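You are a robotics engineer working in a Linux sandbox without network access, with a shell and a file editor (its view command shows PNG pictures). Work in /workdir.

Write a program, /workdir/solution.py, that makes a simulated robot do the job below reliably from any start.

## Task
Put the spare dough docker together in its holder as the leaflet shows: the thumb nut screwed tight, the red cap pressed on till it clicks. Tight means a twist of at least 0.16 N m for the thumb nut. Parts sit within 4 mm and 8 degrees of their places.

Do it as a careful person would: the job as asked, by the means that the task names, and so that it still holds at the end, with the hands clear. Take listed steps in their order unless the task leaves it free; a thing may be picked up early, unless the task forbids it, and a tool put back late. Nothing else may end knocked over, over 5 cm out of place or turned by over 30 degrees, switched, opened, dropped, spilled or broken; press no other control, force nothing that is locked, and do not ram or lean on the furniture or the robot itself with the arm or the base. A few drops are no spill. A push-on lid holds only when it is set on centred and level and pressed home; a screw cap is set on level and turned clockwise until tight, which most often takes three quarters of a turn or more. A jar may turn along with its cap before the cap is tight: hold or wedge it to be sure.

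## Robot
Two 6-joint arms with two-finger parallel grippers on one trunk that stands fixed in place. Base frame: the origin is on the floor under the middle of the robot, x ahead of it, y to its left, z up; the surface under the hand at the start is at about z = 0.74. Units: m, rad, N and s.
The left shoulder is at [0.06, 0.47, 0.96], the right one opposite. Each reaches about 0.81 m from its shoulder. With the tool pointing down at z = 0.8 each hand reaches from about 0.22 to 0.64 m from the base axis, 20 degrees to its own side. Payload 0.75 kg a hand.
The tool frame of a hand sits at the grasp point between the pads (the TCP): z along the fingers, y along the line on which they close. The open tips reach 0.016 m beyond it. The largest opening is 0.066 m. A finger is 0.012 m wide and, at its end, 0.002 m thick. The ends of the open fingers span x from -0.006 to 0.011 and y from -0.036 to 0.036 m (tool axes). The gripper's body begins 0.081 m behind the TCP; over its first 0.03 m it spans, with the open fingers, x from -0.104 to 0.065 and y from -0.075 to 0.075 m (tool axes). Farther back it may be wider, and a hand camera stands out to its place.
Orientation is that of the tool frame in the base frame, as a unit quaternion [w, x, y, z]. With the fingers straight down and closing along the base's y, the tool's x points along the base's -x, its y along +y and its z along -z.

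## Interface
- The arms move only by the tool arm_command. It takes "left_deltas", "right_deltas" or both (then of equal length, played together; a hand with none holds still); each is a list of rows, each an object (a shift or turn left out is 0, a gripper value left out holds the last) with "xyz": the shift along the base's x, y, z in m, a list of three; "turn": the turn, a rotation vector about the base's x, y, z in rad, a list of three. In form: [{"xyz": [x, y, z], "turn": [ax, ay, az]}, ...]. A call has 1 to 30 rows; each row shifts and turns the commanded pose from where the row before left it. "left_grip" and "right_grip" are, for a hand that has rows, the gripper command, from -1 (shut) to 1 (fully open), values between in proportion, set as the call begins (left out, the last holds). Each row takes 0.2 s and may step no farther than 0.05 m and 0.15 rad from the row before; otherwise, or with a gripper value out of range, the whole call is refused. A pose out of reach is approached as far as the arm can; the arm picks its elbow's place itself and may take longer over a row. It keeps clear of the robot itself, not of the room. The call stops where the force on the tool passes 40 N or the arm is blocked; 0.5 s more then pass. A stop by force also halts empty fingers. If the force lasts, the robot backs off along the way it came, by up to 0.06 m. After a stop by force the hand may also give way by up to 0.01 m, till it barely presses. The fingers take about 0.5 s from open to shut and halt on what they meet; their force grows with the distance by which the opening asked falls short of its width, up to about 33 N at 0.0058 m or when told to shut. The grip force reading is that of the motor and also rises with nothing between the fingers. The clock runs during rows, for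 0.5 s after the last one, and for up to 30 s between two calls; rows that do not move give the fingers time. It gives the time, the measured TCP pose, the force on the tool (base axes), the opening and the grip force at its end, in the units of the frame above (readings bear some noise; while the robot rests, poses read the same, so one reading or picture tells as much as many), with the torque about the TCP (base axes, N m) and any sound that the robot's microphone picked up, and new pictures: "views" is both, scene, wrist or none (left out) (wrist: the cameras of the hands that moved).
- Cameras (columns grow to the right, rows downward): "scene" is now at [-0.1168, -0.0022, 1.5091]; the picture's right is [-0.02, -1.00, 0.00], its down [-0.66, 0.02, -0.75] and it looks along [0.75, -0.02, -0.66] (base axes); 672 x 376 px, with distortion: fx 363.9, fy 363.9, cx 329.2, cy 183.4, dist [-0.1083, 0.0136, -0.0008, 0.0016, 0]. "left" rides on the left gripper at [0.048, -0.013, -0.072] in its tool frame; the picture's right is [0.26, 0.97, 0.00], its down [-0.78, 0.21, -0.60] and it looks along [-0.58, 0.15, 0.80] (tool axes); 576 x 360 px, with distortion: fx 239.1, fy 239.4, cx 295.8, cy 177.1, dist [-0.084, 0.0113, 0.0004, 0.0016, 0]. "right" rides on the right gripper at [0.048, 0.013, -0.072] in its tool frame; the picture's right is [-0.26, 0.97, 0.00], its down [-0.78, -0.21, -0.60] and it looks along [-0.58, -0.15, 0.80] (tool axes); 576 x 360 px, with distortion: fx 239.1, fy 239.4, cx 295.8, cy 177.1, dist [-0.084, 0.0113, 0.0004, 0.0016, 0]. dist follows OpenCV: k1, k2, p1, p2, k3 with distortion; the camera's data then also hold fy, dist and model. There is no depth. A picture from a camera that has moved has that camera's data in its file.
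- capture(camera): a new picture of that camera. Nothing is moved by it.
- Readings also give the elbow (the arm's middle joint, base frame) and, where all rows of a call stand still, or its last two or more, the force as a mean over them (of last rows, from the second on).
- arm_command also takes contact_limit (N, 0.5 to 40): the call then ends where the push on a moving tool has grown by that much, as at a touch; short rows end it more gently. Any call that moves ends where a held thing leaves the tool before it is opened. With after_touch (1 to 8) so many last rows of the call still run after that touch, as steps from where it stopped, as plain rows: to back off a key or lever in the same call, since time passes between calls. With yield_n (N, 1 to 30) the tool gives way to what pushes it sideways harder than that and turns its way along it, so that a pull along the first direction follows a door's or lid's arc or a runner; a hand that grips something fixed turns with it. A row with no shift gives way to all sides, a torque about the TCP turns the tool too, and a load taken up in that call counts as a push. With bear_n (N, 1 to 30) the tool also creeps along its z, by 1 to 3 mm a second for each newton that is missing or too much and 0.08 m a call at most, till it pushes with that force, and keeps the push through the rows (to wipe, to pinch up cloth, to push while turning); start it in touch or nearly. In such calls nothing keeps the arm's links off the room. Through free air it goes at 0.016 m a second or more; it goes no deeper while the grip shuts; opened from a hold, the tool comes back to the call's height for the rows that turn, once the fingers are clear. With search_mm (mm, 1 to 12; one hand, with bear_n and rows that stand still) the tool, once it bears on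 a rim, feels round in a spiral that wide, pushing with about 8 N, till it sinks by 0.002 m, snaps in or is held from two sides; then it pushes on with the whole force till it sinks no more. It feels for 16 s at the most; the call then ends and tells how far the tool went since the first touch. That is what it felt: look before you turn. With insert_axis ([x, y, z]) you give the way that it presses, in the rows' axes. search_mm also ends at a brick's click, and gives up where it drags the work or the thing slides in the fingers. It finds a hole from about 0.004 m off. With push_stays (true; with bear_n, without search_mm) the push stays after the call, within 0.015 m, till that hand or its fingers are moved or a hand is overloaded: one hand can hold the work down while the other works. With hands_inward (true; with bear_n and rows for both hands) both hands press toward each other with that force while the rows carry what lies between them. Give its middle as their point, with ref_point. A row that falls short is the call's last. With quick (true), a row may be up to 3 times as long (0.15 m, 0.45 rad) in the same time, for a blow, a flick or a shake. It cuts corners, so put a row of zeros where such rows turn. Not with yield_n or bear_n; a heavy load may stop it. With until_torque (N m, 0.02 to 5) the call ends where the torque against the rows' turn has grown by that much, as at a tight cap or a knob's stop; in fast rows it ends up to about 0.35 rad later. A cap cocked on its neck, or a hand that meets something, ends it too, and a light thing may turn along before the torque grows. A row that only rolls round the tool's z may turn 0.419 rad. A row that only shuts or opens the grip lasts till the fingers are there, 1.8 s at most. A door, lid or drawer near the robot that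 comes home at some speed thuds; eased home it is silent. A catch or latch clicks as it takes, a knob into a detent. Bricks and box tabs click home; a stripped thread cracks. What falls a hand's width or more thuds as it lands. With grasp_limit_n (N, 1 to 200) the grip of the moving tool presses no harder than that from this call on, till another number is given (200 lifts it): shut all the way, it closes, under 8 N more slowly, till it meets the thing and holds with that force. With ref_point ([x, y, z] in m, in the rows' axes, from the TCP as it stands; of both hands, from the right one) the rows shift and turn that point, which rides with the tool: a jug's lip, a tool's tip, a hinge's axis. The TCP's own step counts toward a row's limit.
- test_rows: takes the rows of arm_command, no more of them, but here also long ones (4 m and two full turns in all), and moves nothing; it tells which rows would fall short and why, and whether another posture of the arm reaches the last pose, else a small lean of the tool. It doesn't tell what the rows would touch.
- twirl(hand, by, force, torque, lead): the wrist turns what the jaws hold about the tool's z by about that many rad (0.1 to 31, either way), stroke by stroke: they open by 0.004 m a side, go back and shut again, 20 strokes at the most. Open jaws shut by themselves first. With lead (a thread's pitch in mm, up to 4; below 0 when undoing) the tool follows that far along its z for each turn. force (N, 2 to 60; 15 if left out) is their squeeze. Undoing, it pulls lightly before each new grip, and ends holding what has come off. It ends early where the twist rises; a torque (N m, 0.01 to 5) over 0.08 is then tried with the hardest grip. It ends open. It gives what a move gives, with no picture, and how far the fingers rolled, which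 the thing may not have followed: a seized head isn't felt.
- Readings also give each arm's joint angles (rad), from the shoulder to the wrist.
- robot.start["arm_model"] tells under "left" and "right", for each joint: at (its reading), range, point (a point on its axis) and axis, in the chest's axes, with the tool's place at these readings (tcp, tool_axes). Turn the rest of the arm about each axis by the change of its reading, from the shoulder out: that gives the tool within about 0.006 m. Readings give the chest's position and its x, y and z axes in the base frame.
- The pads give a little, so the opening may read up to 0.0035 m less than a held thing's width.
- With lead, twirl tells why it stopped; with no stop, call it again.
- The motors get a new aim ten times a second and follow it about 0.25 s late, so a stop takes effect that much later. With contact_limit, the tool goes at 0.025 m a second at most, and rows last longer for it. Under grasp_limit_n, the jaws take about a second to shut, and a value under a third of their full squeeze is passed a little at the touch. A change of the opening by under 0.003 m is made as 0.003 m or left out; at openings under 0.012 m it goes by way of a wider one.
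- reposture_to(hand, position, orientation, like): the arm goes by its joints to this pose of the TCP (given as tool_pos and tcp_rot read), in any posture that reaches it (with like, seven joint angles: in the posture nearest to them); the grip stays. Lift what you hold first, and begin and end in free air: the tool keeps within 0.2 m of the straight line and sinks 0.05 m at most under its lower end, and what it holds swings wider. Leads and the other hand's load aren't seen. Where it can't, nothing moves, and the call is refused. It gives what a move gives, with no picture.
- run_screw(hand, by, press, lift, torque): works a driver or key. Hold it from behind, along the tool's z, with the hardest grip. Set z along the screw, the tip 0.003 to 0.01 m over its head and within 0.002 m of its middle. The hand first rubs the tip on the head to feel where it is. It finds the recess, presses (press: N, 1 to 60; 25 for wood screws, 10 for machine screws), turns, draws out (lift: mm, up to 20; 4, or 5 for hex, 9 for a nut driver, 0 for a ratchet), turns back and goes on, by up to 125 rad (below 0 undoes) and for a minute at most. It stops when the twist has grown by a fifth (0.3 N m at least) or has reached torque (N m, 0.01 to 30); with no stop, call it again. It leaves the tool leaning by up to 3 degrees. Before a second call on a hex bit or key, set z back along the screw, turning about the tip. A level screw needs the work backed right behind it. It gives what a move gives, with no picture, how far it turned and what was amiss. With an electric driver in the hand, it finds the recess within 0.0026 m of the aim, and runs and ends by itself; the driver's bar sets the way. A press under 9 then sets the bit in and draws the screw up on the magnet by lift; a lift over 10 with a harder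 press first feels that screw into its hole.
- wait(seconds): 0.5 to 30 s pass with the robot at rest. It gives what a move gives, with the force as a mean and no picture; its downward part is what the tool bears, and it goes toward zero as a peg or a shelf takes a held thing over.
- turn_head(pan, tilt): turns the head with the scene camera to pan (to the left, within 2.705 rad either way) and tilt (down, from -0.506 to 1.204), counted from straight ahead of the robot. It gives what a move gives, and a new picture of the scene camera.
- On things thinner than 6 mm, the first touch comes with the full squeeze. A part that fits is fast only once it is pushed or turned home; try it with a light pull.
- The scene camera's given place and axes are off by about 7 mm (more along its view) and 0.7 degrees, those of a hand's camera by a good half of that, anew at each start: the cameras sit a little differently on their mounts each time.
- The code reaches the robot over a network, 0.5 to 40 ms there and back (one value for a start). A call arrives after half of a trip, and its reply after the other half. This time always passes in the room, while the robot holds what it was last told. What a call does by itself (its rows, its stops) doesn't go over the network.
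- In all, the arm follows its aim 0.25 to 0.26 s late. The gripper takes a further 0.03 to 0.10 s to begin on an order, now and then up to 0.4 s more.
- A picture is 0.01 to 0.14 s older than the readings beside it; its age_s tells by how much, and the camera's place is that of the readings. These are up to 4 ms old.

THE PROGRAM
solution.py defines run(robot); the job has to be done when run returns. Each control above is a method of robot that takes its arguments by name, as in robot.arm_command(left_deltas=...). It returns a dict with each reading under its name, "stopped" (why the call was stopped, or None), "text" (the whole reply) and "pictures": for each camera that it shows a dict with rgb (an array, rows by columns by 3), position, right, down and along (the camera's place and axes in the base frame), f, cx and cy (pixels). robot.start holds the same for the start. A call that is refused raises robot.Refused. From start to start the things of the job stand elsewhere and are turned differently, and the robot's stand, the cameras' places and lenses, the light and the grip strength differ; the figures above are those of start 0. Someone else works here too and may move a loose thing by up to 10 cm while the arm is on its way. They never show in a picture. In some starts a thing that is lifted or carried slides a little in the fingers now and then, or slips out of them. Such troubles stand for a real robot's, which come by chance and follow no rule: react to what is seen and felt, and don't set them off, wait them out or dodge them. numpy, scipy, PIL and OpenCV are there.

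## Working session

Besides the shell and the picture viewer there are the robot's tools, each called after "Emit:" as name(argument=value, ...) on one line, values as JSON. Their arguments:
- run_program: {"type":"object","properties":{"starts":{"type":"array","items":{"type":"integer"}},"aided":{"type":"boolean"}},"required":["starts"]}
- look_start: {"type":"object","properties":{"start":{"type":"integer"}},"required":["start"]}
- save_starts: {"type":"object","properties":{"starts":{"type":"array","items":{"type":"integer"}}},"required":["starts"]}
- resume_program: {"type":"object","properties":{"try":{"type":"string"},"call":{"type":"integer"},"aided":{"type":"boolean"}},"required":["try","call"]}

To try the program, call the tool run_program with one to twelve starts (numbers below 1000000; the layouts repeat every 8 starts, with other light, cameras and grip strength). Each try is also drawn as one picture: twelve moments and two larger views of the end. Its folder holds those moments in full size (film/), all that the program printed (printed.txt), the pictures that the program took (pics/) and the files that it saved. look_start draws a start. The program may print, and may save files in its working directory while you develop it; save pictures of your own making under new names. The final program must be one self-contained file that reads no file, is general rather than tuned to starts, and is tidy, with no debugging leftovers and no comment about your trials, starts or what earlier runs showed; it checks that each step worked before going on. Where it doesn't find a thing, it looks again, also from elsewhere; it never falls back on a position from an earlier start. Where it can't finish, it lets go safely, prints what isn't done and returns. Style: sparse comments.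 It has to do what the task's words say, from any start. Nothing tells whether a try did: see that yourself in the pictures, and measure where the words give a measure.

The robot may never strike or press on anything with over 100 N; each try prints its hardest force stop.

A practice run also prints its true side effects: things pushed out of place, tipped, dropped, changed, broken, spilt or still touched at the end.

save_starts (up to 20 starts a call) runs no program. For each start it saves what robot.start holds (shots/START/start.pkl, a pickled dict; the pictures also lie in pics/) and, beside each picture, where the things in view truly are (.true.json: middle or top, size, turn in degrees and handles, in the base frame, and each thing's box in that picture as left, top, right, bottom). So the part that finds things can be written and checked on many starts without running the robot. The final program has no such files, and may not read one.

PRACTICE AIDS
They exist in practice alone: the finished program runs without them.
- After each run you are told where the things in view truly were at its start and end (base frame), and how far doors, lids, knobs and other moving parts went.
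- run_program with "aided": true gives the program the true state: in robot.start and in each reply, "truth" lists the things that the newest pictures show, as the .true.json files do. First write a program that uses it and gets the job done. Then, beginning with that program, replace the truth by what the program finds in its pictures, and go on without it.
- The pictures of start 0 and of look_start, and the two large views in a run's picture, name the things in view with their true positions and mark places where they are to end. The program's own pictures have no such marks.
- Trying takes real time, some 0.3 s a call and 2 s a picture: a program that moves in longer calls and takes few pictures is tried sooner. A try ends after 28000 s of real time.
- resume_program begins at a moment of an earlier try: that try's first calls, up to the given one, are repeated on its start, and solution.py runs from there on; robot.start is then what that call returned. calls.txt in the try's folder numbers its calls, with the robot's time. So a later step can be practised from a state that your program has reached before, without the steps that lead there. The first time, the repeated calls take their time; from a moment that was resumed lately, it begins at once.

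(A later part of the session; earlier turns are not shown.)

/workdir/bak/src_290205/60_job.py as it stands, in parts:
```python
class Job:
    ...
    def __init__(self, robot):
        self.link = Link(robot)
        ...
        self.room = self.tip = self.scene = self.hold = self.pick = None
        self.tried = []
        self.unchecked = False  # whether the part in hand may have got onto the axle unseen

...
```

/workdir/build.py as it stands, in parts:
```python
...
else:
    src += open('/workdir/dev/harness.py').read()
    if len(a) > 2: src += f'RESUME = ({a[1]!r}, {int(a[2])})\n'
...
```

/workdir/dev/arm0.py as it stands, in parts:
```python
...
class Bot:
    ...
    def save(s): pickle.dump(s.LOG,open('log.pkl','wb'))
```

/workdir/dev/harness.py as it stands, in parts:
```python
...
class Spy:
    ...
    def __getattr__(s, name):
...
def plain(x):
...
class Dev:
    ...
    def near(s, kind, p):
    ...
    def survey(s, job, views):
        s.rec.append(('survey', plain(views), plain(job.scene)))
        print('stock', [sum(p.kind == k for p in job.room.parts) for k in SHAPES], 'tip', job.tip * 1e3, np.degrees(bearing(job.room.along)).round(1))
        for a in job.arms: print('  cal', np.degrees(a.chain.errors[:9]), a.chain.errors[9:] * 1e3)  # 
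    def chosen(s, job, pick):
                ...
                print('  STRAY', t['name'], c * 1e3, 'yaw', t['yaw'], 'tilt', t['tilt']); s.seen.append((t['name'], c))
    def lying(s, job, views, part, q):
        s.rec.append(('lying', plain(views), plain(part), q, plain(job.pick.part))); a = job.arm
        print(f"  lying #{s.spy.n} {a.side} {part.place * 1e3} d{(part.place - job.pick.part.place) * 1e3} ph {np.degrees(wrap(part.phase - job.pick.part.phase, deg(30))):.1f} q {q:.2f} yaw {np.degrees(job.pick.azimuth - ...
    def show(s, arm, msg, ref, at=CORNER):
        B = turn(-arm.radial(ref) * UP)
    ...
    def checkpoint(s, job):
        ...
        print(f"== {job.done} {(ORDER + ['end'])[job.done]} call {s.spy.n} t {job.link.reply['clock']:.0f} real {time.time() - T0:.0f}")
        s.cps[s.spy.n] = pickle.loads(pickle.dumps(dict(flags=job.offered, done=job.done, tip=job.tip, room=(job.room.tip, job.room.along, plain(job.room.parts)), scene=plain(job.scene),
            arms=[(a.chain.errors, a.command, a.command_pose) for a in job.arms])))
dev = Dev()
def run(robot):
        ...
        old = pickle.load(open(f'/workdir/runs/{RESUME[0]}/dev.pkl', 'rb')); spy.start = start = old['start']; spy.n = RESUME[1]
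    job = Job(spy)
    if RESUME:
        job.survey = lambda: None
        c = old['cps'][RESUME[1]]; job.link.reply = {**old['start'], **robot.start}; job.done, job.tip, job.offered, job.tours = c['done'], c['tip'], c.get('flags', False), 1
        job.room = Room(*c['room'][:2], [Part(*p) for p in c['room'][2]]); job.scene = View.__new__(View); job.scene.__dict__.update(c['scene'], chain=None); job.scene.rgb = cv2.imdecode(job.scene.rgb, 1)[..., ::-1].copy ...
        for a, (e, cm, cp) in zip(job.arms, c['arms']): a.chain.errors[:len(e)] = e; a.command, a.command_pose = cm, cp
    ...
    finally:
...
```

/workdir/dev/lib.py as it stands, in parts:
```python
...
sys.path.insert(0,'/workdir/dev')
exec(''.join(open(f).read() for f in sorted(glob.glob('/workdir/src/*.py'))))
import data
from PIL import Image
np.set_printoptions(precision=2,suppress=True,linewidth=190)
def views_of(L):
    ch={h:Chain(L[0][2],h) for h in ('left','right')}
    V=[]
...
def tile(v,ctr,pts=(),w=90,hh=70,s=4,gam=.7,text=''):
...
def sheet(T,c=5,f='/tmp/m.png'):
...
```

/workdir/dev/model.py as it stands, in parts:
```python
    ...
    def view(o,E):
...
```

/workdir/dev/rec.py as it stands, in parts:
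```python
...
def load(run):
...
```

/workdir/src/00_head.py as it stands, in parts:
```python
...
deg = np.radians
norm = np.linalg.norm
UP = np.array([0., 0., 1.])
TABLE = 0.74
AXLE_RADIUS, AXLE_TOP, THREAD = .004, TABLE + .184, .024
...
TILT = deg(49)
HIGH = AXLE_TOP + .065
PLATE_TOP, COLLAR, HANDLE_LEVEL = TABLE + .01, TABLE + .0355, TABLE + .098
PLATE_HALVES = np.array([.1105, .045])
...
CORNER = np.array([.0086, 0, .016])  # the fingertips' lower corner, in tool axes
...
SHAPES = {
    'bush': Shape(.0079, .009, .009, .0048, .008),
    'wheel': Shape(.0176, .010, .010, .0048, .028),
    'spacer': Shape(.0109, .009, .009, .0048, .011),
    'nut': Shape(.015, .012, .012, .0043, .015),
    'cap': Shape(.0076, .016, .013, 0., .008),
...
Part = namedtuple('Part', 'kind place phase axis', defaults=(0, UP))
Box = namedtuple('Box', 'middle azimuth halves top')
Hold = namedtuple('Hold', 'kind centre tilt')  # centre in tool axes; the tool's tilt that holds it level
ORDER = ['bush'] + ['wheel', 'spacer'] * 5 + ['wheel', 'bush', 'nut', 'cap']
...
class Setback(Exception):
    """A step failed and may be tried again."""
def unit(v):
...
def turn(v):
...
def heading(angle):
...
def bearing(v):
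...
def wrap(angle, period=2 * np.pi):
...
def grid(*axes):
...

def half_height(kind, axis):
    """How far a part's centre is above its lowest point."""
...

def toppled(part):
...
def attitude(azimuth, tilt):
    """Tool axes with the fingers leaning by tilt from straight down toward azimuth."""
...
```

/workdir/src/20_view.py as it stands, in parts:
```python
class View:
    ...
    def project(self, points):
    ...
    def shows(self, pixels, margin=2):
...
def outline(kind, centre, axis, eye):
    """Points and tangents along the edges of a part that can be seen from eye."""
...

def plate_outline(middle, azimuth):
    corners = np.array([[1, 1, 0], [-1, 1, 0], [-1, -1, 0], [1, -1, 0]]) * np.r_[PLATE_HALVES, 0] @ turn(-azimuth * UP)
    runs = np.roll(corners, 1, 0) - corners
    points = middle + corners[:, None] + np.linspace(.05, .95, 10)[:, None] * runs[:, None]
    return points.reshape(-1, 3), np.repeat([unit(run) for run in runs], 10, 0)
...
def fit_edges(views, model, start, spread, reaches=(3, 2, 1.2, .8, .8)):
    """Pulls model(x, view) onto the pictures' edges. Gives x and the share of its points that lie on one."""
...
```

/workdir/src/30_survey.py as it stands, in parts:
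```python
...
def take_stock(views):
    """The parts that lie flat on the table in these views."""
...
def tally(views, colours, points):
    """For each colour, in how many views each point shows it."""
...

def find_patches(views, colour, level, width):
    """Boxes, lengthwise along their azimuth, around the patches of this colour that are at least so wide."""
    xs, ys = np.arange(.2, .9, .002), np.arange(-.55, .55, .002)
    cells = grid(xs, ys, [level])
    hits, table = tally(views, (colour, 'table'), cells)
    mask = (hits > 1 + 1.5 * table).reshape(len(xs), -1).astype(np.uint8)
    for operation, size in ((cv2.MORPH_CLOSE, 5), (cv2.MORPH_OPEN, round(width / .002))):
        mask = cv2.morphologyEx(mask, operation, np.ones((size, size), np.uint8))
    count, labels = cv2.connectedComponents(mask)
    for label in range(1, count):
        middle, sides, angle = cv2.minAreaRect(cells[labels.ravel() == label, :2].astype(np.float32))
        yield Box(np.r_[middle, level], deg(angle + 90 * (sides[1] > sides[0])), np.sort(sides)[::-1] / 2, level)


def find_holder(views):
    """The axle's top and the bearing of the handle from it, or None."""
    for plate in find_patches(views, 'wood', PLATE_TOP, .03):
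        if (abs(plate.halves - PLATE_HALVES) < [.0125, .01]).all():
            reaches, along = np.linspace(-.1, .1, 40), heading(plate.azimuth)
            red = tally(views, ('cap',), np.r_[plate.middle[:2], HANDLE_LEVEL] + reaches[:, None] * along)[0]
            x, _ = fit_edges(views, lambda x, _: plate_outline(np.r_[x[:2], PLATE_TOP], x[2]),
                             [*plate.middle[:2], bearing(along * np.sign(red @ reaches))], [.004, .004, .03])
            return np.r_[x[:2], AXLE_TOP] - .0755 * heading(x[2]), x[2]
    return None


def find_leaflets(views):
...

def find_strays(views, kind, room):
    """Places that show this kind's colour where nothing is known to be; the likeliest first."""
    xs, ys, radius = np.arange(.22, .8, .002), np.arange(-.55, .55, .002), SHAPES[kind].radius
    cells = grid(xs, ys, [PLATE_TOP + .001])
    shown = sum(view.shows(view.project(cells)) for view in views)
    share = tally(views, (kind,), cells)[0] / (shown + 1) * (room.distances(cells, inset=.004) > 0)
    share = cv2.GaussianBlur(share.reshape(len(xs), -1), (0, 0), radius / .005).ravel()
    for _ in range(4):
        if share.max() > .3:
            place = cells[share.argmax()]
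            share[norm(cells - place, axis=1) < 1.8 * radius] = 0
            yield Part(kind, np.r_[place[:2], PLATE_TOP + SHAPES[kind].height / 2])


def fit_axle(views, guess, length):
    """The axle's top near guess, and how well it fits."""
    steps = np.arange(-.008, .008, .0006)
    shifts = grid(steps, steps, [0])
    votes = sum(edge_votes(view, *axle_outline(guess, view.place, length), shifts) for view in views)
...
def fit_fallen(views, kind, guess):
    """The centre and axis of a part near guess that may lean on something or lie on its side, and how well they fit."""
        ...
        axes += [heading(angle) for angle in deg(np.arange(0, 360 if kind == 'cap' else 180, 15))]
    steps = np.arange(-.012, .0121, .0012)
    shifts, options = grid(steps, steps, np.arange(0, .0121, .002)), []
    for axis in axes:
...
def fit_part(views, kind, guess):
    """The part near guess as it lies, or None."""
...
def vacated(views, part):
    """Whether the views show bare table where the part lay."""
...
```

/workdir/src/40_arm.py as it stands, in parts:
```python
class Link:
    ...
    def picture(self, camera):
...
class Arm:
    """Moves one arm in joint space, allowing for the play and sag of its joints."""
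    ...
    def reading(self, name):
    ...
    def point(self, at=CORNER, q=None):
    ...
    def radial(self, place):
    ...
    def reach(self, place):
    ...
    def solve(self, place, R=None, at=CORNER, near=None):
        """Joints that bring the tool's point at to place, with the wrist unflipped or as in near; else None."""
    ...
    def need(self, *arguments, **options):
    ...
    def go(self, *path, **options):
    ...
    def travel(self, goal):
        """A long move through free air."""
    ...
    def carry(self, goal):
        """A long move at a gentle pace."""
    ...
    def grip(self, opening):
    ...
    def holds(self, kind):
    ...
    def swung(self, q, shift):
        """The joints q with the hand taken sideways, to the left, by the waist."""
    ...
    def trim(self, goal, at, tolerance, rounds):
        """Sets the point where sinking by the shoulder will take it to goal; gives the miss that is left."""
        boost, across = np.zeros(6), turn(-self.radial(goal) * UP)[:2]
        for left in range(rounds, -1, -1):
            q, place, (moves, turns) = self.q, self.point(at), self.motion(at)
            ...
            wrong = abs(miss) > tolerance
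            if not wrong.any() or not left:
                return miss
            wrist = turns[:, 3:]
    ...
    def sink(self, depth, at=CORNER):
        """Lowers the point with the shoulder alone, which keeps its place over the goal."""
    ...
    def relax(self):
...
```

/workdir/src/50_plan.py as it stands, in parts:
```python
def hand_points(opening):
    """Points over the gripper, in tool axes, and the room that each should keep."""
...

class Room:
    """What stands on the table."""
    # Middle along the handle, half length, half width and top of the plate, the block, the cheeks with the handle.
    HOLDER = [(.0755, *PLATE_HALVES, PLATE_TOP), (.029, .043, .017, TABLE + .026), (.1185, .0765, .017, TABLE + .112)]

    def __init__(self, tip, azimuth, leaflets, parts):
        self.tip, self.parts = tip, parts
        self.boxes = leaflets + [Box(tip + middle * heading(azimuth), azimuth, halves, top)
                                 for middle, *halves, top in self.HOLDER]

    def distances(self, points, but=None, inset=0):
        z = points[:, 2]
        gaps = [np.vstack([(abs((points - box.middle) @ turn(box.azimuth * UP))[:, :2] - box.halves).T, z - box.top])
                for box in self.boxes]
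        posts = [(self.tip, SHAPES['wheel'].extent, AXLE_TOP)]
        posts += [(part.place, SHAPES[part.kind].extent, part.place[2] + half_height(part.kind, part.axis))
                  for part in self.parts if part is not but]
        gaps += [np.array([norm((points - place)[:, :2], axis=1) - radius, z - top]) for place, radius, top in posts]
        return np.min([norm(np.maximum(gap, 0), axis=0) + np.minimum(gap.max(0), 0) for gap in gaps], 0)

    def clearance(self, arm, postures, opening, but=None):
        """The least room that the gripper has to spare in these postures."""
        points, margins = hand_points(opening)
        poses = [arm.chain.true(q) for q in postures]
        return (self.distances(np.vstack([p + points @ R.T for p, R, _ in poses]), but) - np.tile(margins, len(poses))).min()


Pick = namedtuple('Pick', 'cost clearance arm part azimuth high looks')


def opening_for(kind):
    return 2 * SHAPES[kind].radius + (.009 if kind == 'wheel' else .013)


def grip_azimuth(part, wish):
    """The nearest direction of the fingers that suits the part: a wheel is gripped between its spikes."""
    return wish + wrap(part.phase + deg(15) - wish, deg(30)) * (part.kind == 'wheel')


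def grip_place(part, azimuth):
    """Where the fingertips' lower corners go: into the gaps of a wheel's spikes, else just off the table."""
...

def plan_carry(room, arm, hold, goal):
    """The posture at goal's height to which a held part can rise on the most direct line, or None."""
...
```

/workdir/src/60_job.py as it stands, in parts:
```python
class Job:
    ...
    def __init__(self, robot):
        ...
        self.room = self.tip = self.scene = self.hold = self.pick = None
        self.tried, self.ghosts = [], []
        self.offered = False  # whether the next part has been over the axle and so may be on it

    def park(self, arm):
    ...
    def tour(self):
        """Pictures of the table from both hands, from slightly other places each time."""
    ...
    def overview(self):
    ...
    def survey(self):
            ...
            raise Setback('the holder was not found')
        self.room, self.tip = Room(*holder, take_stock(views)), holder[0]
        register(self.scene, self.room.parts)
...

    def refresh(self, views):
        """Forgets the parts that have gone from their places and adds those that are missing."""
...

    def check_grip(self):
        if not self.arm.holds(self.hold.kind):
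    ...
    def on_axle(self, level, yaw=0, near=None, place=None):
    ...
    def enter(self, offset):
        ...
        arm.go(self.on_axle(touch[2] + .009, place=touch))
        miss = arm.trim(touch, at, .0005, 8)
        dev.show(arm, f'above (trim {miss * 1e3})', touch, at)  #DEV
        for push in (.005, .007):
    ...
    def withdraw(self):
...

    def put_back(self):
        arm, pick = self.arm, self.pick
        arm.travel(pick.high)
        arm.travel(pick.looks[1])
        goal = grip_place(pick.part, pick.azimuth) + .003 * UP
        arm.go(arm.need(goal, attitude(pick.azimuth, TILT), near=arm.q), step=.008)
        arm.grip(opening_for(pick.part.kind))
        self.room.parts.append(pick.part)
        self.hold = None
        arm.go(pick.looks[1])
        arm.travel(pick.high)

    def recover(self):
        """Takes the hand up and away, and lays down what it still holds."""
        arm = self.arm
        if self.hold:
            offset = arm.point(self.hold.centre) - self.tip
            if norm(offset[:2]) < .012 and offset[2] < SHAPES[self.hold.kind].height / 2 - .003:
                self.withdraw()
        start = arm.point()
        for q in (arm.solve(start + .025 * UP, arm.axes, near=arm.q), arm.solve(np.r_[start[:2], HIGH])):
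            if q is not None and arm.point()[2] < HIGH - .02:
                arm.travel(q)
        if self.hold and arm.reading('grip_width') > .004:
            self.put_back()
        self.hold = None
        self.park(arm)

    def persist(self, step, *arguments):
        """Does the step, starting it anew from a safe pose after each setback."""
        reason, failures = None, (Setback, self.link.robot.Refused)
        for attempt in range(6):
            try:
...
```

View /tmp/m.png

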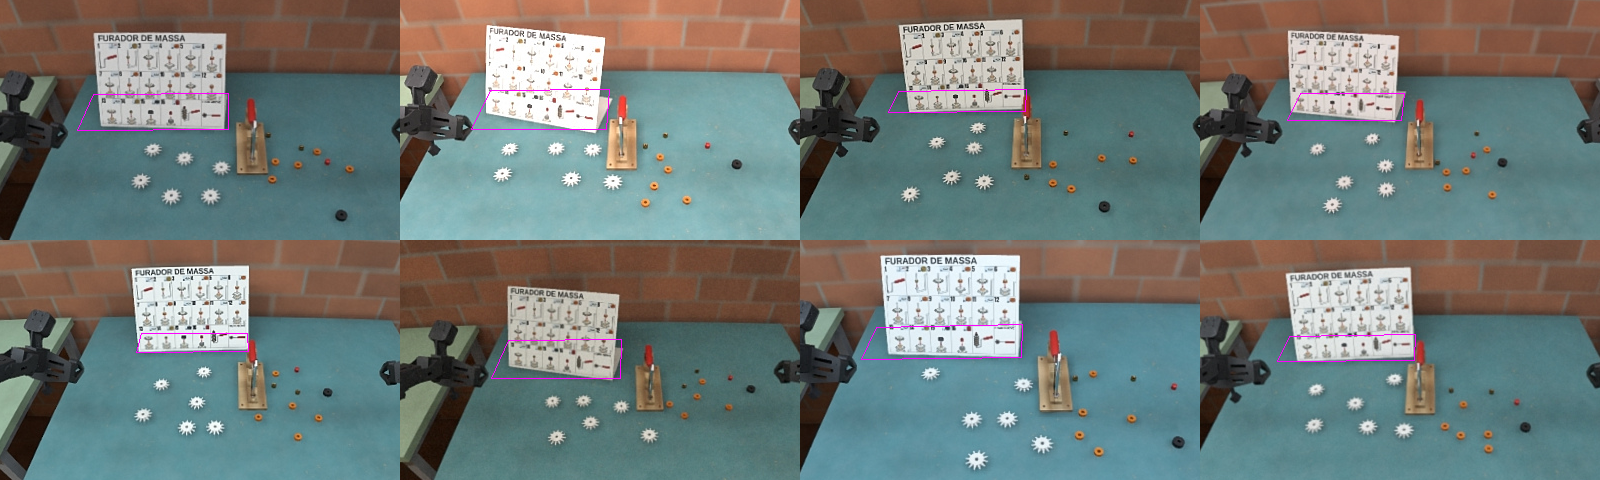

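```bash
cd /workdir; cat > dev/ed.py <<'E'
def sub(f, a, b, n=1):
    s=open(f).read(); assert s.count(a)>=1, (f,a); assert n!=1 or s.count(a)==1, (f,a,s.count(a)); open(f,'w').write(s.replace(a,b))
def between(f, a, b, new):
    s=open(f).read(); i=s.index(a); j=s.index(b,i) if b else len(s); open(f,'w').write(s[:i]+new+s[j:])
H,C,V,S,A,P,J=['/workdir/src/'+x for x in ('00_head.py','10_chain.py','20_view.py','30_survey.py','40_arm.py','50_plan.py','60_job.py')]
E
python3 - <<'E'
exec(open('dev/ed.py').read())
sub(H,"Box = namedtuple('Box', 'middle azimuth halves top')\n","")
sub(H,'''def half_height(''','''def rectangle(middle, azimuth, halves):
    """Its corners, counterclockwise."""
    return middle + np.array([[1, 1, 0], [-1, 1, 0], [-1, -1, 0], [1, -1, 0]]) * [*halves, 0] @ turn(-azimuth * UP)


def half_height(''')
between(V,"def plate_outline","    runs = np.roll",'''def plate_outline(middle, azimuth):
    corners = rectangle(middle, azimuth, PLATE_HALVES)
''')
sub(V,"points = middle + corners[:, None]","points = corners[:, None]")
between(S,"def find_patches","def find_strays",'''def find_patches(views, colour, level, width):
    """The outlines, counterclockwise, of the patches of this colour that are at least so wide."""
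    xs, ys = np.arange(.2, .9, .002), np.arange(-.55, .55, .002)
    cells = grid(xs, ys, [level])
    hits, table = tally(views, (colour, 'table'), cells)
    mask = (hits > 1 + 1.5 * table).reshape(len(xs), -1).astype(np.uint8)
    for operation, size in ((cv2.MORPH_CLOSE, 5), (cv2.MORPH_OPEN, round(width / .002))):
        mask = cv2.morphologyEx(mask, operation, np.ones((size, size), np.uint8))
    count, labels = cv2.connectedComponents(mask)
    return [cv2.convexHull(cells[labels.ravel() == label, :2].astype(np.float32))[:, 0] for label in range(1, count)]


def find_holder(views):
    """The axle's top and the bearing of the handle from it, or None."""
    for patch in find_patches(views, 'wood', PLATE_TOP, .03):
        middle, sides, angle = cv2.minAreaRect(patch)
        if (abs(np.sort(sides)[::-1] / 2 - PLATE_HALVES) < [.0125, .01]).all():
            reaches, along = np.linspace(-.1, .1, 40), heading(deg(angle + 90 * (sides[1] > sides[0])))
            red = tally(views, ('cap',), np.r_[middle, HANDLE_LEVEL] + reaches[:, None] * along)[0]
            x, _ = fit_edges(views, lambda x, _: plate_outline(np.r_[x[:2], PLATE_TOP], x[2]),
                             [*middle, bearing(along * np.sign(red @ reaches))], [.004, .004, .03])
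            return np.r_[x[:2], AXLE_TOP] - .0755 * heading(x[2]), x[2]
    return None


''')
between(S,"def find_strays","def fit_axle",'''def find_strays(views, kind, room):
    """Up to four places that show this kind's colour where none is known to be; the likeliest first."""
    xs, ys, shape = np.arange(.22, .8, .002), np.arange(-.55, .55, .002), SHAPES[kind]
    cells = grid(xs, ys, [PLATE_TOP + .001])
    share = tally(views, (kind,), cells)[0] / (1 + sum(view.shows(view.project(cells)) for view in views))
    share[room.distances(cells, []) < 0] = 0
    for part in room.parts:
        share[norm((cells - part.place)[:, :2], axis=1) < SHAPES[part.kind].radius + .004] = 0
    share, strays = cv2.GaussianBlur(share.reshape(len(xs), -1), (0, 0), shape.radius / .005).ravel(), []
    while share.max() > .3 and len(strays) < 4:
        place = cells[share.argmax()]
        strays.append(Part(kind, place + UP * shape.height / 2))
        dev.note('stray', kind, place * 1e3, share.max().round(2))  #DEV
        share[norm(cells - place, axis=1) < 1.8 * shape.radius] = 0
    return strays


''')
between(P,"class Room","def plan_carry",'''class Room:
    """What stands on the table."""
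    # Middle along the handle, half length, half width and top of the plate, the block, the cheeks with the handle.
    HOLDER = [(.0755, *PLATE_HALVES, PLATE_TOP), (.029, .043, .017, TABLE + .026), (.1185, .0765, .017, TABLE + .112)]

    def __init__(self, tip, azimuth, leaflets, parts):
        self.tip, self.parts = tip, parts
        self.blocks = [(corners, TABLE + .27) for corners in leaflets]
        self.blocks += [(rectangle(tip + middle * heading(azimuth), azimuth, halves)[:, :2], top)
                        for middle, *halves, top in self.HOLDER]

    def distances(self, points, parts):
        """How far each point is from the nearest fixture or one of the parts; negative inside."""
        flat, z, gaps = points[:, :2], points[:, 2], []
        for corners, top in self.blocks:
            normals = np.array([unit([y, -x]) for x, y in corners - np.roll(corners, 1, 0)])
            gaps.append([(flat @ normals.T - (corners * normals).sum(1)).max(1), z - top])
        gaps.append([norm(flat - self.tip[:2], axis=1) - SHAPES['wheel'].extent, z - AXLE_TOP])
        for kind, place, _, axis in parts:
            gaps.append([norm(flat - place[:2], axis=1) - SHAPES[kind].extent, z - place[2] - half_height(kind, axis)])
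        return (norm(np.maximum(gaps, 0), axis=1) + np.minimum(np.max(gaps, 1), 0)).min(0)

    def clearance(self, arm, postures, opening, but=None):
        """The least room that the gripper has to spare in these postures."""
        points, margins = hand_points(opening)
        placed = np.vstack([p + points @ R.T for p, R, _ in map(arm.chain.true, postures)])
        return (self.distances(placed, [part for part in self.parts if part is not but]) - np.tile(margins, len(postures))).min()


Pick = namedtuple('Pick', 'cost clearance arm part azimuth high looks')


def opening_for(kind):
    return 2 * SHAPES[kind].radius + (.009 if kind == 'wheel' else .013)


def grip_azimuth(part, wish):
    """The nearest direction of the fingers that suits the part: between a wheel's spikes, along a toppled part."""
    if toppled(part):
        return wish + wrap(bearing(part.axis) - wish, 2 * np.pi if part.kind == 'cap' else np.pi)
    return wish + wrap(part.phase + deg(15) - wish, deg(30)) * (part.kind == 'wheel')


def grip_pose(part, azimuth):
    """Where the fingertips' lower corners go, and the tool's axes, which keep the pads square to the part."""
    shape, ahead = SHAPES[part.kind], heading(azimuth)
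    if toppled(part):
        R = attitude(azimuth, deg(-15))
        return part.place + R @ [.005, 0, shape.radius - .003], R
    R = turn(ahead * (np.cross(UP, part.axis) @ ahead)) @ attitude(azimuth, TILT)
    if part.kind == 'wheel':
        return part.place + .0007 * ahead - .0005 * UP, R
    return part.place - UP * (shape.height / 2 - .001), R


def over(arm, goal, height):
    """The place at that height from which sinking by the shoulder leads to goal."""
    return goal + height * (UP + heading(arm.radial(goal)) * (arm.chain.shoulder - goal)[2] / arm.reach(goal))


def plan_pick(room, arm, part, azimuth):
    """The postures for taking a part with the fingers pointing toward azimuth, or None."""
    goal, R = grip_pose(part, azimuth)
    down = arm.solve(goal, R)
    if down is None:
        return None
    above = arm.solve(over(arm, goal, .013), R, near=down)
    look = arm.solve(goal + .035 * UP - (.01 + SHAPES[part.kind].extent / 2) * heading(azimuth), R, near=down)
    high = arm.solve(np.r_[(goal - .02 * heading(azimuth))[:2], HIGH])
    if above is None or look is None or high is None:
        return None
    yaw, opening = wrap(azimuth - arm.radial(goal)), opening_for(part.kind)
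    options = []
    # Swinging aside should take the hand back rather than on, so that the part stays in the picture.
    for shift in sorted((.04, -.04), key=lambda shift: shift * (yaw - .15 * arm.outward)):
        aside = arm.swung(look, shift)
        path = [down, above, look, *np.linspace(aside, high, 5), *np.linspace(look, high, 5)]
        options.append((min(room.clearance(arm, path, opening, part), .004), aside))
    clearance, aside = max(options, key=lambda option: option[0])
    straight_wrist = max(0, .2 - min(abs(down[4]), abs(look[4]))) + (down[4] * look[4] < 0)
    stretched = max(0, .45 - down[2])
    cramped = (.004 - clearance) * (30 if clearance > 0 else 300)
    cost = yaw ** 2 + 3 * straight_wrist + stretched + cramped + norm((goal - room.tip)[:2])
    return Pick(cost, clearance, arm, part, azimuth, high, (aside, look))


def best_pick(room, arms, parts, tried=()):
    """The easiest way to take one of the parts, unlike the ways tried before; or None."""
    def cost(plan):
        return plan.cost + sum(.3 + (old.arm is plan.arm and abs(old.azimuth - plan.azimuth) < .15)
                               for old in tried if norm(old.part.place - plan.part.place) < .02)

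    plans = []
    for part in parts:
        for arm in arms:
            middle, step = grip_azimuth(part, arm.radial(part.place)), 30 if part.kind == 'wheel' else 15
            yaws = [0] + [180] * (part.kind != 'cap') if toppled(part) else range(-60, 61, step)
            if arm.reach(part.place) < .76:
                plans += [plan_pick(room, arm, part, middle + deg(yaw)) for yaw in yaws]
    return min((plan for plan in plans if plan and plan.clearance > -.004), key=cost, default=None)


def plan_rest(room, arm, part):
    """A way to lay the part flat on a free spot near where it was taken from, or None."""
    shape, steps = SHAPES[part.kind], [-.06, 0, .06]
    spots = np.r_[part.place[:2], TABLE + shape.height / 2] + grid(steps, steps, [0])
    free = spots[room.distances(spots - UP * shape.height / 2, room.parts) > shape.extent + .015]
    return best_pick(room, [arm], [Part(part.kind, spot) for spot in free])


''')
sub(J,"        self.tried, self.ghosts = [], []\n","        self.tried = []\n")
sub(J,"self.room, self.tip = Room(*holder, take_stock(views)), holder[0]","self.room = Room(*holder, find_patches(views, 'wheel', TABLE + .005, .07), take_stock(views))\n        self.tip = self.room.tip")
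between(J,"    def refresh","    def check_grip",'''    def lying(self, kind):
        return [part for part in self.room.parts if part.kind == kind]

    def lacks(self, kind):
        return len(self.lying(kind)) < ORDER[self.done:].count(kind)

    def refresh(self, views, ignored=()):
        """Forgets the parts that have gone from their places and adds those that are missing."""
        self.room.parts = [part for part in self.room.parts if not vacated(views, part)]
        known = [*self.room.parts, *ignored]
        self.room.parts += [new for new in take_stock(views)
                            if self.lacks(new.kind) and all(norm(new.place - part.place) > .012 for part in known)]

    def examine(self, pick):
        """Takes the hand down to a part for a close look; gives the part as it lies, or None."""
        self.arm = arm = pick.arm
        self.tried.append(pick)
        arm.grip(opening_for(pick.part.kind))
        arm.travel(pick.high)
        arm.travel(pick.looks[0])
        views = [arm.look()]
        arm.go(pick.looks[1])
        views.append(arm.look())
        self.room.parts = [other for other in self.room.parts if other is not pick.part]
        part = fit_part(views, pick.part.kind, pick.part.place)
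        return part if part and all(norm(part.place - other.place) > .006 for other in self.room.parts) else None

    def search(self, kind):
        """Looks over the table with the hands, and closely at whatever may be a fallen part."""
        views = self.tour()
        self.refresh(views)
        for stray in find_strays(views, kind, self.room):
            if self.lacks(kind) and (pick := best_pick(self.room, self.arms, [stray], self.tried)):
                if part := self.examine(pick):
                    self.room.parts.append(part)
                self.recover()

    def choose(self, kind):
        """Plans to take a part of this kind. A place that was tried before is not taken on the head's word alone."""
        self.refresh(self.overview(), [pick.part for pick in self.tried])
        if self.lacks(kind):
            self.search(kind)
        # No other part may follow one that was lost over the axle till that one has been found.
        if self.offered and self.lacks(kind):
            raise Setback(f'the {kind} is lost')
        self.offered = False
        pick = best_pick(self.room, self.arms, self.lying(kind), self.tried)
        dev.chosen(self, pick)  #DEV
        if pick is None:
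            self.room.parts = [part for part in self.room.parts if part.kind != kind]
            raise Setback(f'the {kind} was not found within reach')
        return pick

    def fetch(self, kind):
        self.pick = pick = self.choose(kind)
        arm, part = pick.arm, self.examine(pick)
        if part is None:
            raise Setback(f'the {kind} is not where it was')
        if abs(part.axis @ pick.part.axis) < np.cos(deg(15)):
            self.room.parts.append(part)
            raise Setback(f'the {kind} lies askew')
        self.grasp(part, grip_azimuth(part, pick.azimuth))
        arm.go(pick.looks[1])
        if abs(self.hold.tilt - TILT) > deg(15):
            raise Setback(f'the {kind} has to be laid flat')
        gate = plan_carry(self.room, arm, self.hold, self.tip + .035 * UP)
        arm.carry(pick.high if gate is None else gate)
        arm.carry(self.on_axle(self.tip[2] + .035))
        dev.show(arm, f'carried {gate is not None}', self.tip, self.hold.centre)  #DEV

    def grasp(self, part, azimuth):
        arm, (goal, R) = self.arm, grip_pose(part, azimuth)
        arm.go(arm.need(over(arm, goal, .013), R, near=arm.q))
        arm.trim(goal, CORNER, .001, 6)
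        dev.show(arm, 'trimmed', goal)  #DEV
        for extra in (0, .001):
            if arm.point()[2] > goal[2] + .0008:
                arm.sink(arm.point()[2] - goal[2] + extra)
                dev.show(arm, 'sink', goal)  #DEV
        arm.relax()
        arm.grip(0)
        dev.show(arm, 'shut', goal)  #DEV
        if not arm.holds(part.kind):
            arm.grip(opening_for(part.kind))
            raise Setback(f'the {part.kind} could not be gripped')
        up = (heading(azimuth) if toppled(part) else part.axis) @ arm.axes
        self.hold = Hold(part.kind, (part.place - arm.point(np.zeros(3))) @ arm.axes * [1, 0, 1], np.arctan2(-up[0], -up[2]))

''')
between(J,"    def put_back","    def persist",'''    def put_back(self):
        arm, hold, rest = self.arm, self.hold, plan_rest(self.room, self.arm, self.pick.part)
        if rest is None:
            raise Setback(f'there is no room to lay the {hold.kind} down')
        R = attitude(rest.azimuth, TILT)
        height = max(half_height(hold.kind, R @ attitude(0, hold.tilt)[2]), (R @ (hold.centre - CORNER))[2])
        arm.carry(rest.high)
        arm.carry(rest.looks[1])
        arm.go(arm.need(np.r_[rest.part.place[:2], TABLE + height + .002], R, hold.centre, arm.q), step=.008)
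        dev.show(arm, 'laid', rest.part.place, hold.centre)  #DEV
        arm.grip(opening_for(hold.kind))
        self.hold = None
        arm.go(rest.looks[1])
        arm.travel(rest.high)

    def recover(self):
        """Takes the hand up and away, and lays down what it still holds."""
        arm = self.arm
        if self.hold:
            offset = arm.point(self.hold.centre) - self.tip
            if norm(offset[:2]) < .012 and offset[2] < SHAPES[self.hold.kind].height / 2 - .003:
                self.withdraw()
        start = arm.point()
        for q in (arm.solve(start + .025 * UP, arm.axes, near=arm.q), arm.solve(np.r_[start[:2], HIGH])):
            if q is not None and arm.point()[2] < HIGH - .02:
                (arm.carry if self.hold else arm.travel)(q)
        if self.hold and arm.reading('grip_width') > .004:
            self.put_back()
        self.hold = None
        self.park(arm)

''')
sub(J,"        miss = arm.trim(touch, at, .0005, 8)\n        dev.show(arm, f'above (trim {miss * 1e3})', touch, at)","        arm.trim(touch, at, .0005, 8)\n        dev.show(arm, 'above', touch, at)")
sub(J,"for attempt in range(6)","for attempt in range(8)")
sub(A,'''sinking by the shoulder will take it to goal; gives the miss that is left."""''','''sinking by the shoulder will take it to goal."""''')
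sub(A,"for left in range(rounds, -1, -1):","for _ in range(rounds):")
sub(A,"if not wrong.any() or not left:\n                return miss","if not wrong.any():\n                return")
Hn='dev/harness.py'
between(Hn,"    def lying(s","    def show(",'''    def note(s, *a): print('  ', *a)
    def lying(s, views, part, q, guess):
        s.rec.append(('lying', plain(views), plain(part), q, guess)); a = s.job.arm; pick = s.job.tried[-1]
        print(f"  lying #{s.spy.n} {a.side} {part.place * 1e3} d{(part.place - guess) * 1e3} lean {np.degrees(np.arccos(part.axis[2])):.0f} q {q:.2f} yaw {np.degrees(wrap(pick.azimuth - a.radial(part.place))):.0f} clr {pick.clearance * 1e3:.0f}", s.near(part.kind, part.place))
''')
sub(Hn,", np.degrees(bearing(job.room.along)).round(1))",")")
sub(Hn,"room=(job.room.tip, job.room.along, plain(job.room.parts))","room=(job.room.tip, job.room.blocks, plain(job.room.parts))")
sub(Hn,"job.room = Room(*c['room'][:2], [Part(*p) for p in c['room'][2]]);","job.room = Room(c['room'][0], 0, [], [Part(*p) for p in c['room'][2]]); job.room.blocks = c['room'][1];")
sub(Hn,"    job = Job(spy)\n","    dev.job = job = Job(spy)\n")
sub('dev/lib.py',"import data\n","import data\nclass _D:\n    def __getattr__(s,n): return (lambda *a: print('  ',*a)) if n=='note' else (lambda *a: None)\ndev=_D()\n")
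E
cat > /tmp/t3.py <<'E'
from rec import *
T=[]
for s in range(56,64):
    D=load(f'025_start{s}')
    V=[r for r in D['rec'] if r[0]=='survey'][0][1]
    room=Room(*find_holder(V),find_patches(V,'wheel',TABLE+.005,.07),take_stock(V))
    class L: reply=D['start']
    arms=[Arm(L,h) for h in ('left','right')]
    for a in arms: a.chain=D['ch'][a.side]
    out=[]
    for p in room.parts:
        if p.kind=='wheel':
            a=best_pick(room,arms,[p]); b=room.blocks.pop(0); c=best_pick(room,arms,[p]); room.blocks.insert(0,b)
            out.append((round(a.cost-c.cost,2),round(a.clearance*1e3)))
    print(s,len(room.blocks),len(room.blocks[0][0]),out)
    V=[r for r in D['rec'] if r[0]=='tour'][0][1][1:]
    room.parts=take_stock(V); n=[sum(p.kind==k for p in room.parts)-ORDER.count(k) for k in SHAPES]; print('  stock',n)
    v=[r for r in D['rec'] if r[0]=='tour'][0][1][0]; im=cv2.resize(v.rgb,None,fx=2,fy=2,interpolation=cv2.INTER_CUBIC)
    for p in room.parts: cv2.circle(im,tuple((v.project(p.place)*2+.5).round().astype(int).tolist()),2,(0,255,0),-1)
    for k,m in zip(SHAPES,n):
        if m<0:
            for p in find_strays(V,k,room): cv2.circle(im,tuple((v.project(p.place)*2+.5).round().astype(int).tolist()),3,(255,0,255),-1)
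    T.append(im[200:520,330:930])
sheet(T,3)
E
cd dev; time PYTHONPATH=$PYTHONPATH:/workdir/dev python3 /tmp/t3.py
```

```text
56 4 18 [(np.float64(0.0), 4), (np.float64(0.0), 2), (np.float64(0.0), 4), (np.float64(0.0), 4), (np.float64(0.0), 4), (np.float64(0.0), 4)]
  stock [-1, -5, 0, 0, 0]
   stray bush [ 256. -414.  751.] 0.55
   stray bush [712. -98. 751.] 0.38
   stray bush [600. -48. 751.] 0.36
   stray bush [ 652. -136.  751.] 0.33
   stray wheel [542.   4. 751.] 0.82
   stray wheel [514.  32. 751.] 0.78
   stray wheel [500.  90. 751.] 0.76
   stray wheel [542. 114. 751.] 0.72
57 4 18 [(np.float64(0.0), 4), (np.float64(0.0), 4), (np.float64(0.0), 4), (np.float64(0.0), 4), (np.float64(0.0), 4), (np.float64(0.0), 2)]
  stock [-1, -5, -1, 0, 0]
   stray bush [598. -24. 751.] 0.5
   stray bush [614. -24. 751.] 0.42
   stray bush [594.  46. 751.] 0.41
   stray bush [ 344. -308.  751.] 0.4
   stray wheel [478.  90. 751.] 0.83
   stray wheel [502. 112. 751.] 0.79
   stray wheel [528.  92. 751.] 0.77
   stray wheel [564. 134. 751.] 0.72
58 4 17 [(np.float64(0.0), 4), (np.float64(0.0), 4), (np.float64(0.0), 2), (np.float64(0.0), 2), (np.float64(0.0), 4), (np.float64(0.0), 4)]
  stock [0, -4, -3, 0, 0]
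   stray wheel [592. 216. 751.] 0.77
   stray wheel [472. 134. 751.] 0.73
   stray wheel [608. 188. 751.] 0.71
   stray wheel [440. 136. 751.] 0.69
   stray spacer [536. -82. 751.] 0.65
   stray spacer [560. -92. 751.] 0.6
59 4 12 [(np.float64(0.0), 4), (np.float64(0.0), 4), (np.float64(0.0), 2), (np.float64(0.0), 4), (np.float64(0.0), 4), (np.float64(0.0), 4)]
  stock [0, -4, -2, 0, 0]
   stray wheel [450. 106. 751.] 0.77
   stray wheel [486. 120. 751.] 0.77
   stray wheel [536. 126. 751.] 0.71
   stray wheel [508. 144. 751.] 0.55
60 4 14 [(np.float64(0.0), 4), (np.float64(0.0), 4), (np.float64(0.0), 4), (np.float64(0.0), 4), (np.float64(0.0), 4), (np.float64(0.0), 2)]
  stock [0, -3, -2, 0, 0]
   stray wheel [542.   0. 751.] 0.79
   stray wheel [520.  34. 751.] 0.76
   stray wheel [526.  66. 751.] 0.73
   stray wheel [552.  32. 751.] 0.39
61 4 20 [(np.float64(0.0), 4), (np.float64(0.0), 4), (np.float64(0.0), 4), (np.float64(0.0), 4), (np.float64(0.0), 4), (np.float64(0.0), 4)]
  stock [0, -2, 0, 0, 0]
   stray wheel [544.  40. 751.] 0.85
   stray wheel [576.  40. 751.] 0.73
   stray wheel [512.  42. 751.] 0.59
   stray wheel [654.  88. 751.] 0.54
62 4 13 [(np.float64(0.0), 3), (np.float64(0.0), 4), (np.float64(0.0), 4), (np.float64(0.0), 4), (np.float64(0.0), 4), (np.float64(0.0), 4)]
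  stock [0, -3, 0, 0, 0]
   stray wheel [540.  30. 751.] 0.82
   stray wheel [428. -20. 751.] 0.79
   stray wheel [514.  52. 751.] 0.79
   stray wheel [552.  60. 751.] 0.4
63 4 12 [(np.float64(0.0), 4), (np.float64(0.0), 4), (np.float64(0.0), 4), (np.float64(0.0), 4), (np.float64(0.0), 4), (np.float64(0.0), 4)]
  stock [0, -2, 0, 0, 0]
   stray wheel [562. 104. 751.] 0.72
   stray wheel [530. 102. 751.] 0.63
   stray wheel [594. 106. 751.] 0.48
   stray wheel [750. 260. 751.] 0.39
real	0m54.297s
user	1m7.854s
sys	0m0.435s
```

View /tmp/m.png

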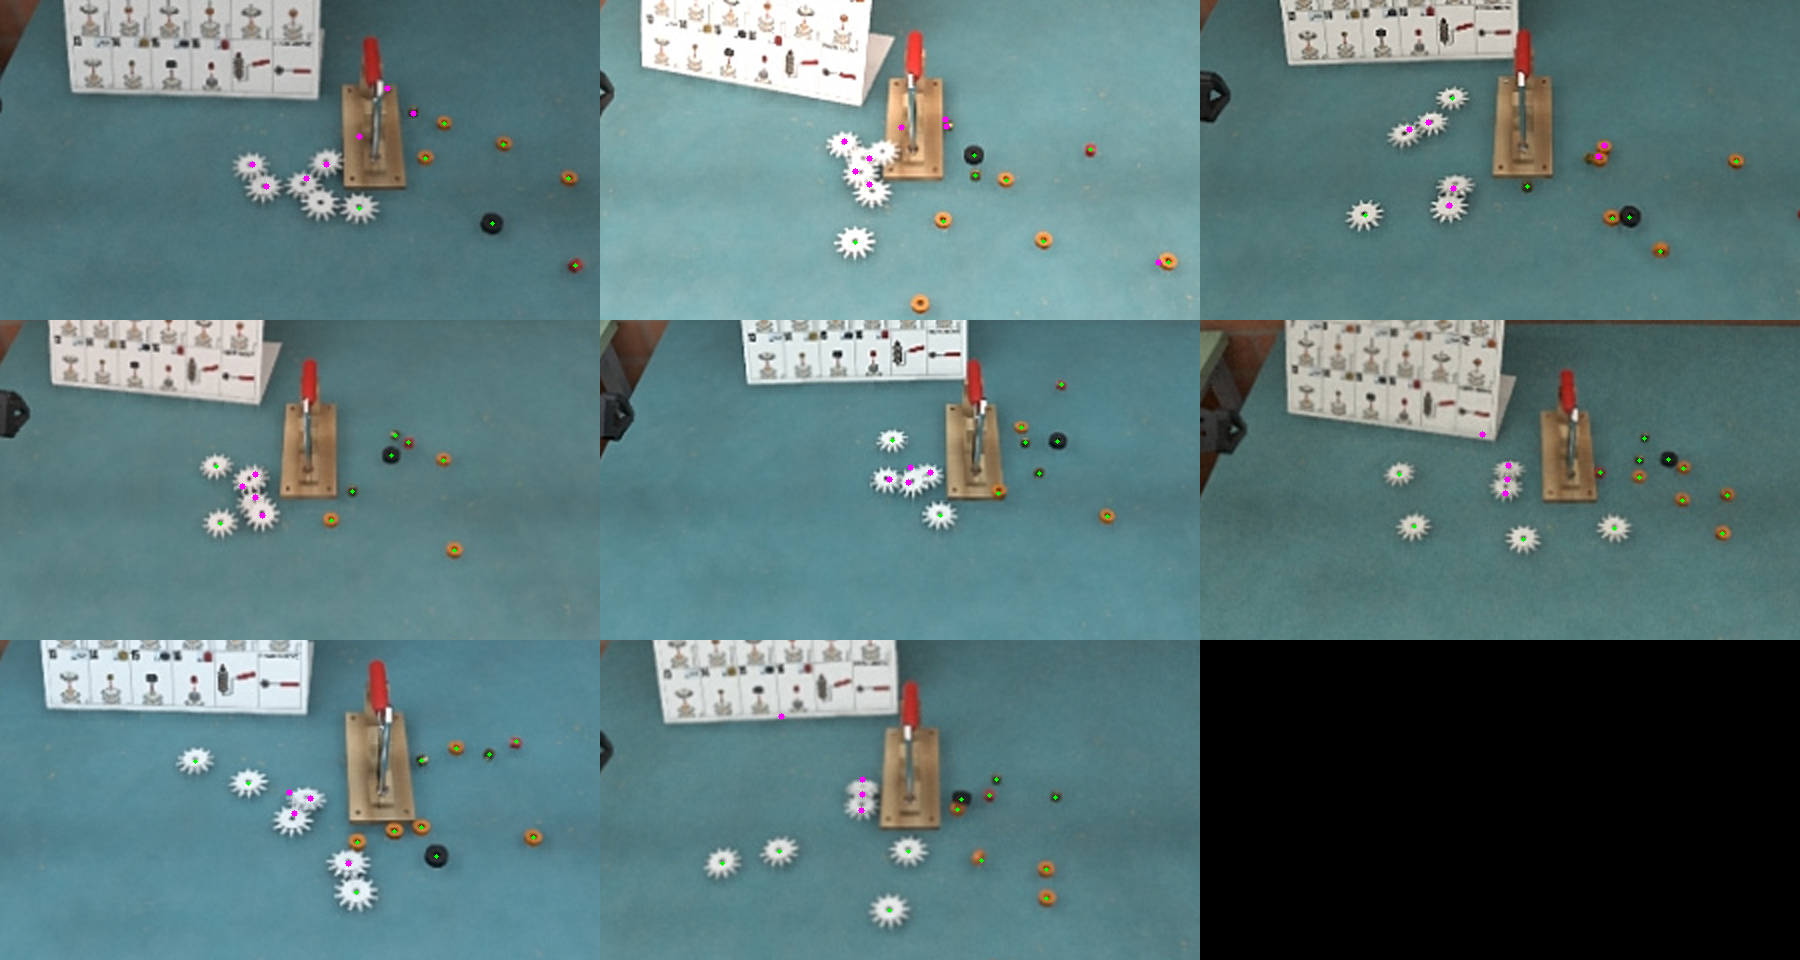

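```bash
cd /workdir; python3 - <<'E'
exec(open('dev/ed.py').read())
sub(S,"    steps = np.arange(-.012, .0121, .0012)\n","    steps = np.arange(-1, 1, .075) * max(.012, .9 * SHAPES[kind].radius)\n")
E
cat > /tmp/t4.py <<'E'
from rec import *
T=[]
runs=sys.argv[1:]
for run in runs:
    D=load(run)
    for r in D['rec']:
        if r[0]!='lying': continue
        V,part,q,guess=r[1:5]; kind=part[0]; guess=guess[1] if isinstance(guess,tuple) else guess
        t=time.time(); pl,ax,q2=fit_fallen(V,kind,guess); t=time.time()-t
        print(run,kind,f'{q:.2f} {q2:.2f} gain {q2-q:.2f} lean {np.degrees(np.arccos(ax[2])):.0f}',(pl-part[1])*1e3,f'{t:.1f}s',flush=True)
        if q<.6 or q2-q>.06:
            T.append(tile(V[1],pl,outline(kind,pl,ax,V[1].place)[0],w=150,hh=120,s=2,text=f'{run[-2:]} {kind} {q:.2f} {q2:.2f} {np.degrees(np.arccos(ax[2])):.0f}'))
if T: sheet(T,6,f'/tmp/m_{runs[0]}.png')
E
cd dev; export OMP_NUM_THREADS=1; (PYTHONPATH=$PYTHONPATH:/workdir/dev python3 /tmp/t4.py 025_start5{6,7,8,9} 024_start4{4,5} > /tmp/a.txt &  PYTHONPATH=$PYTHONPATH:/workdir/dev python3 /tmp/t4.py 025_start6{0,1,2,3} 024_start{49,50} > /tmp/b.txt; wait); cat /tmp/a.txt /tmp/b.txt | sort -k6 -g | awk '{a[NR]=$0} END{print NR; for(i=1;i<=4;i++)print a[i]; print a[int(NR/2)]; for(i=NR-22;i<=NR;i++)print a[i]}'; python3 -c "
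from PIL import Image; import numpy as np, glob
Image.fromarray(np.vstack([np.array(Image.open(f)) for f in sorted(glob.glob('/tmp/m_025*.png'))])).save('/tmp/m.png')"
```

```text
Still running in the background as job /tmp/bash_jobs.1000/7a7c1f5c9c3b (pid 3457).
```

View /tmp/m.png

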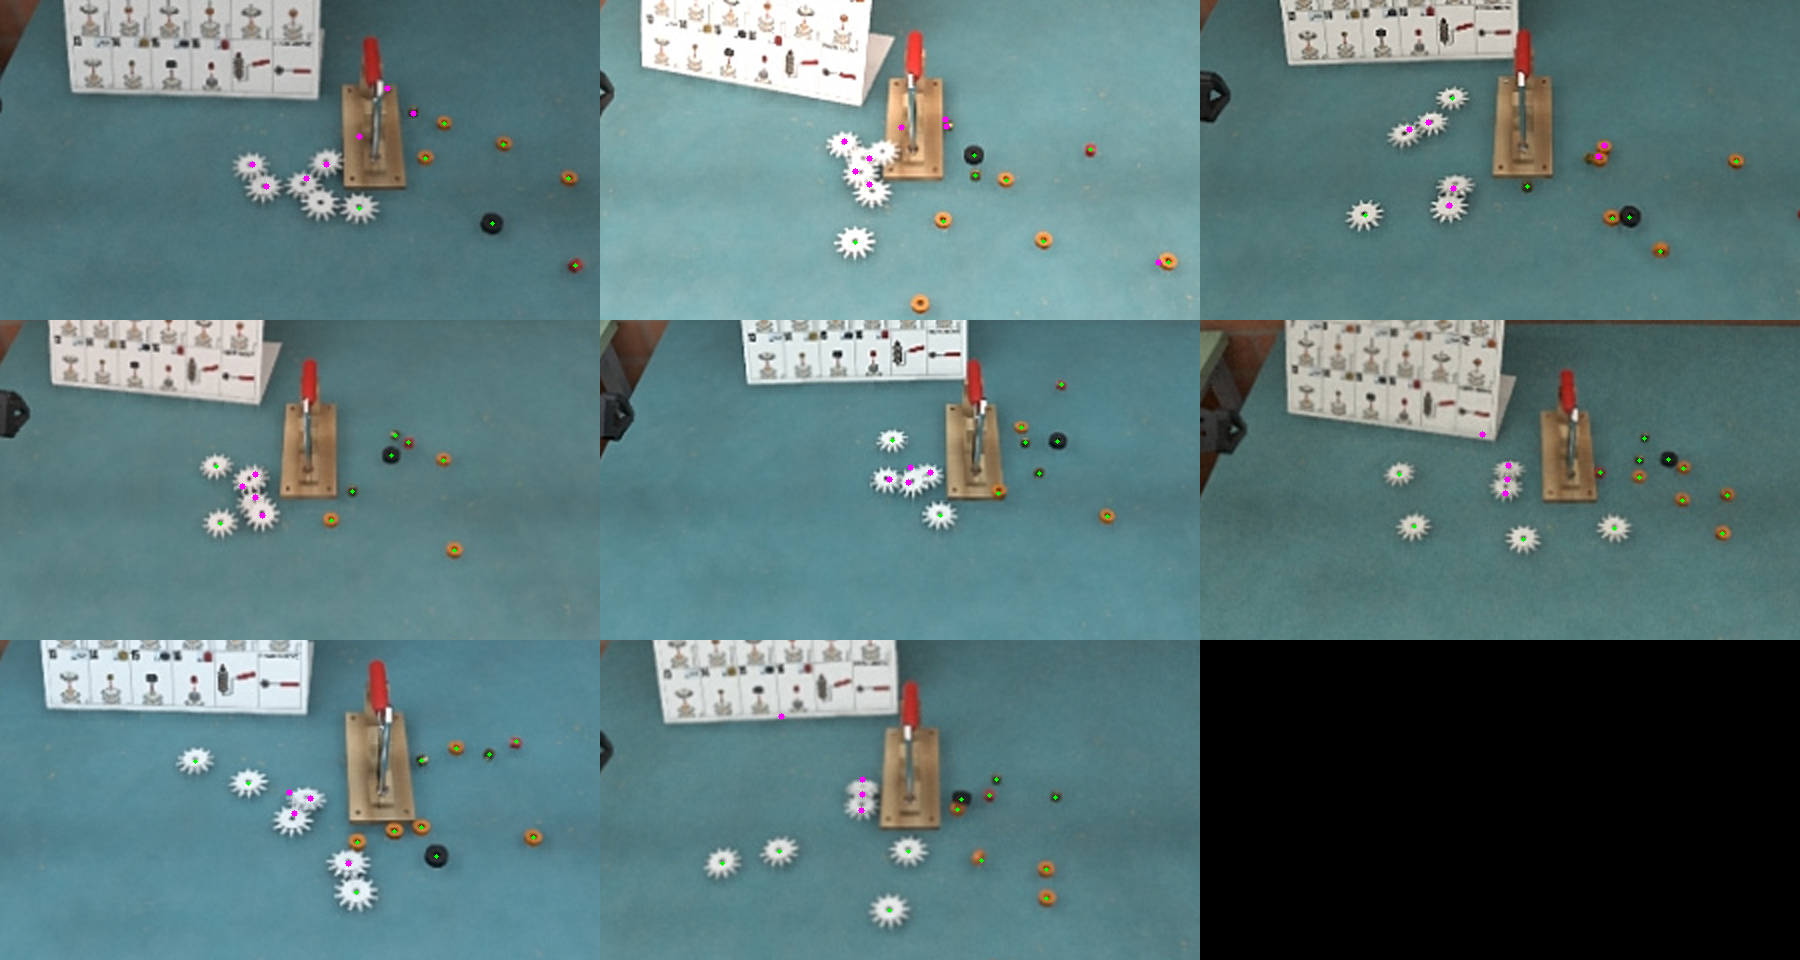

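```bash
wc -l /tmp/a.txt /tmp/b.txt; tail -3 /tmp/a.txt
```

```text
   79 /tmp/a.txt
   80 /tmp/b.txt
  159 total
024_start45 wheel 0.64 0.67 gain 0.03 lean 1 [ 0.39 -0.24 -0.16] 4.8s
024_start45 spacer 0.88 0.90 gain 0.03 lean 1 [-0.13 -0.01  0.1 ] 10.1s
024_start45 wheel 0.67 0.68 gain 0.01 lean 1 [ 0.85 -0.05 -0.3 ] 5.8s
```

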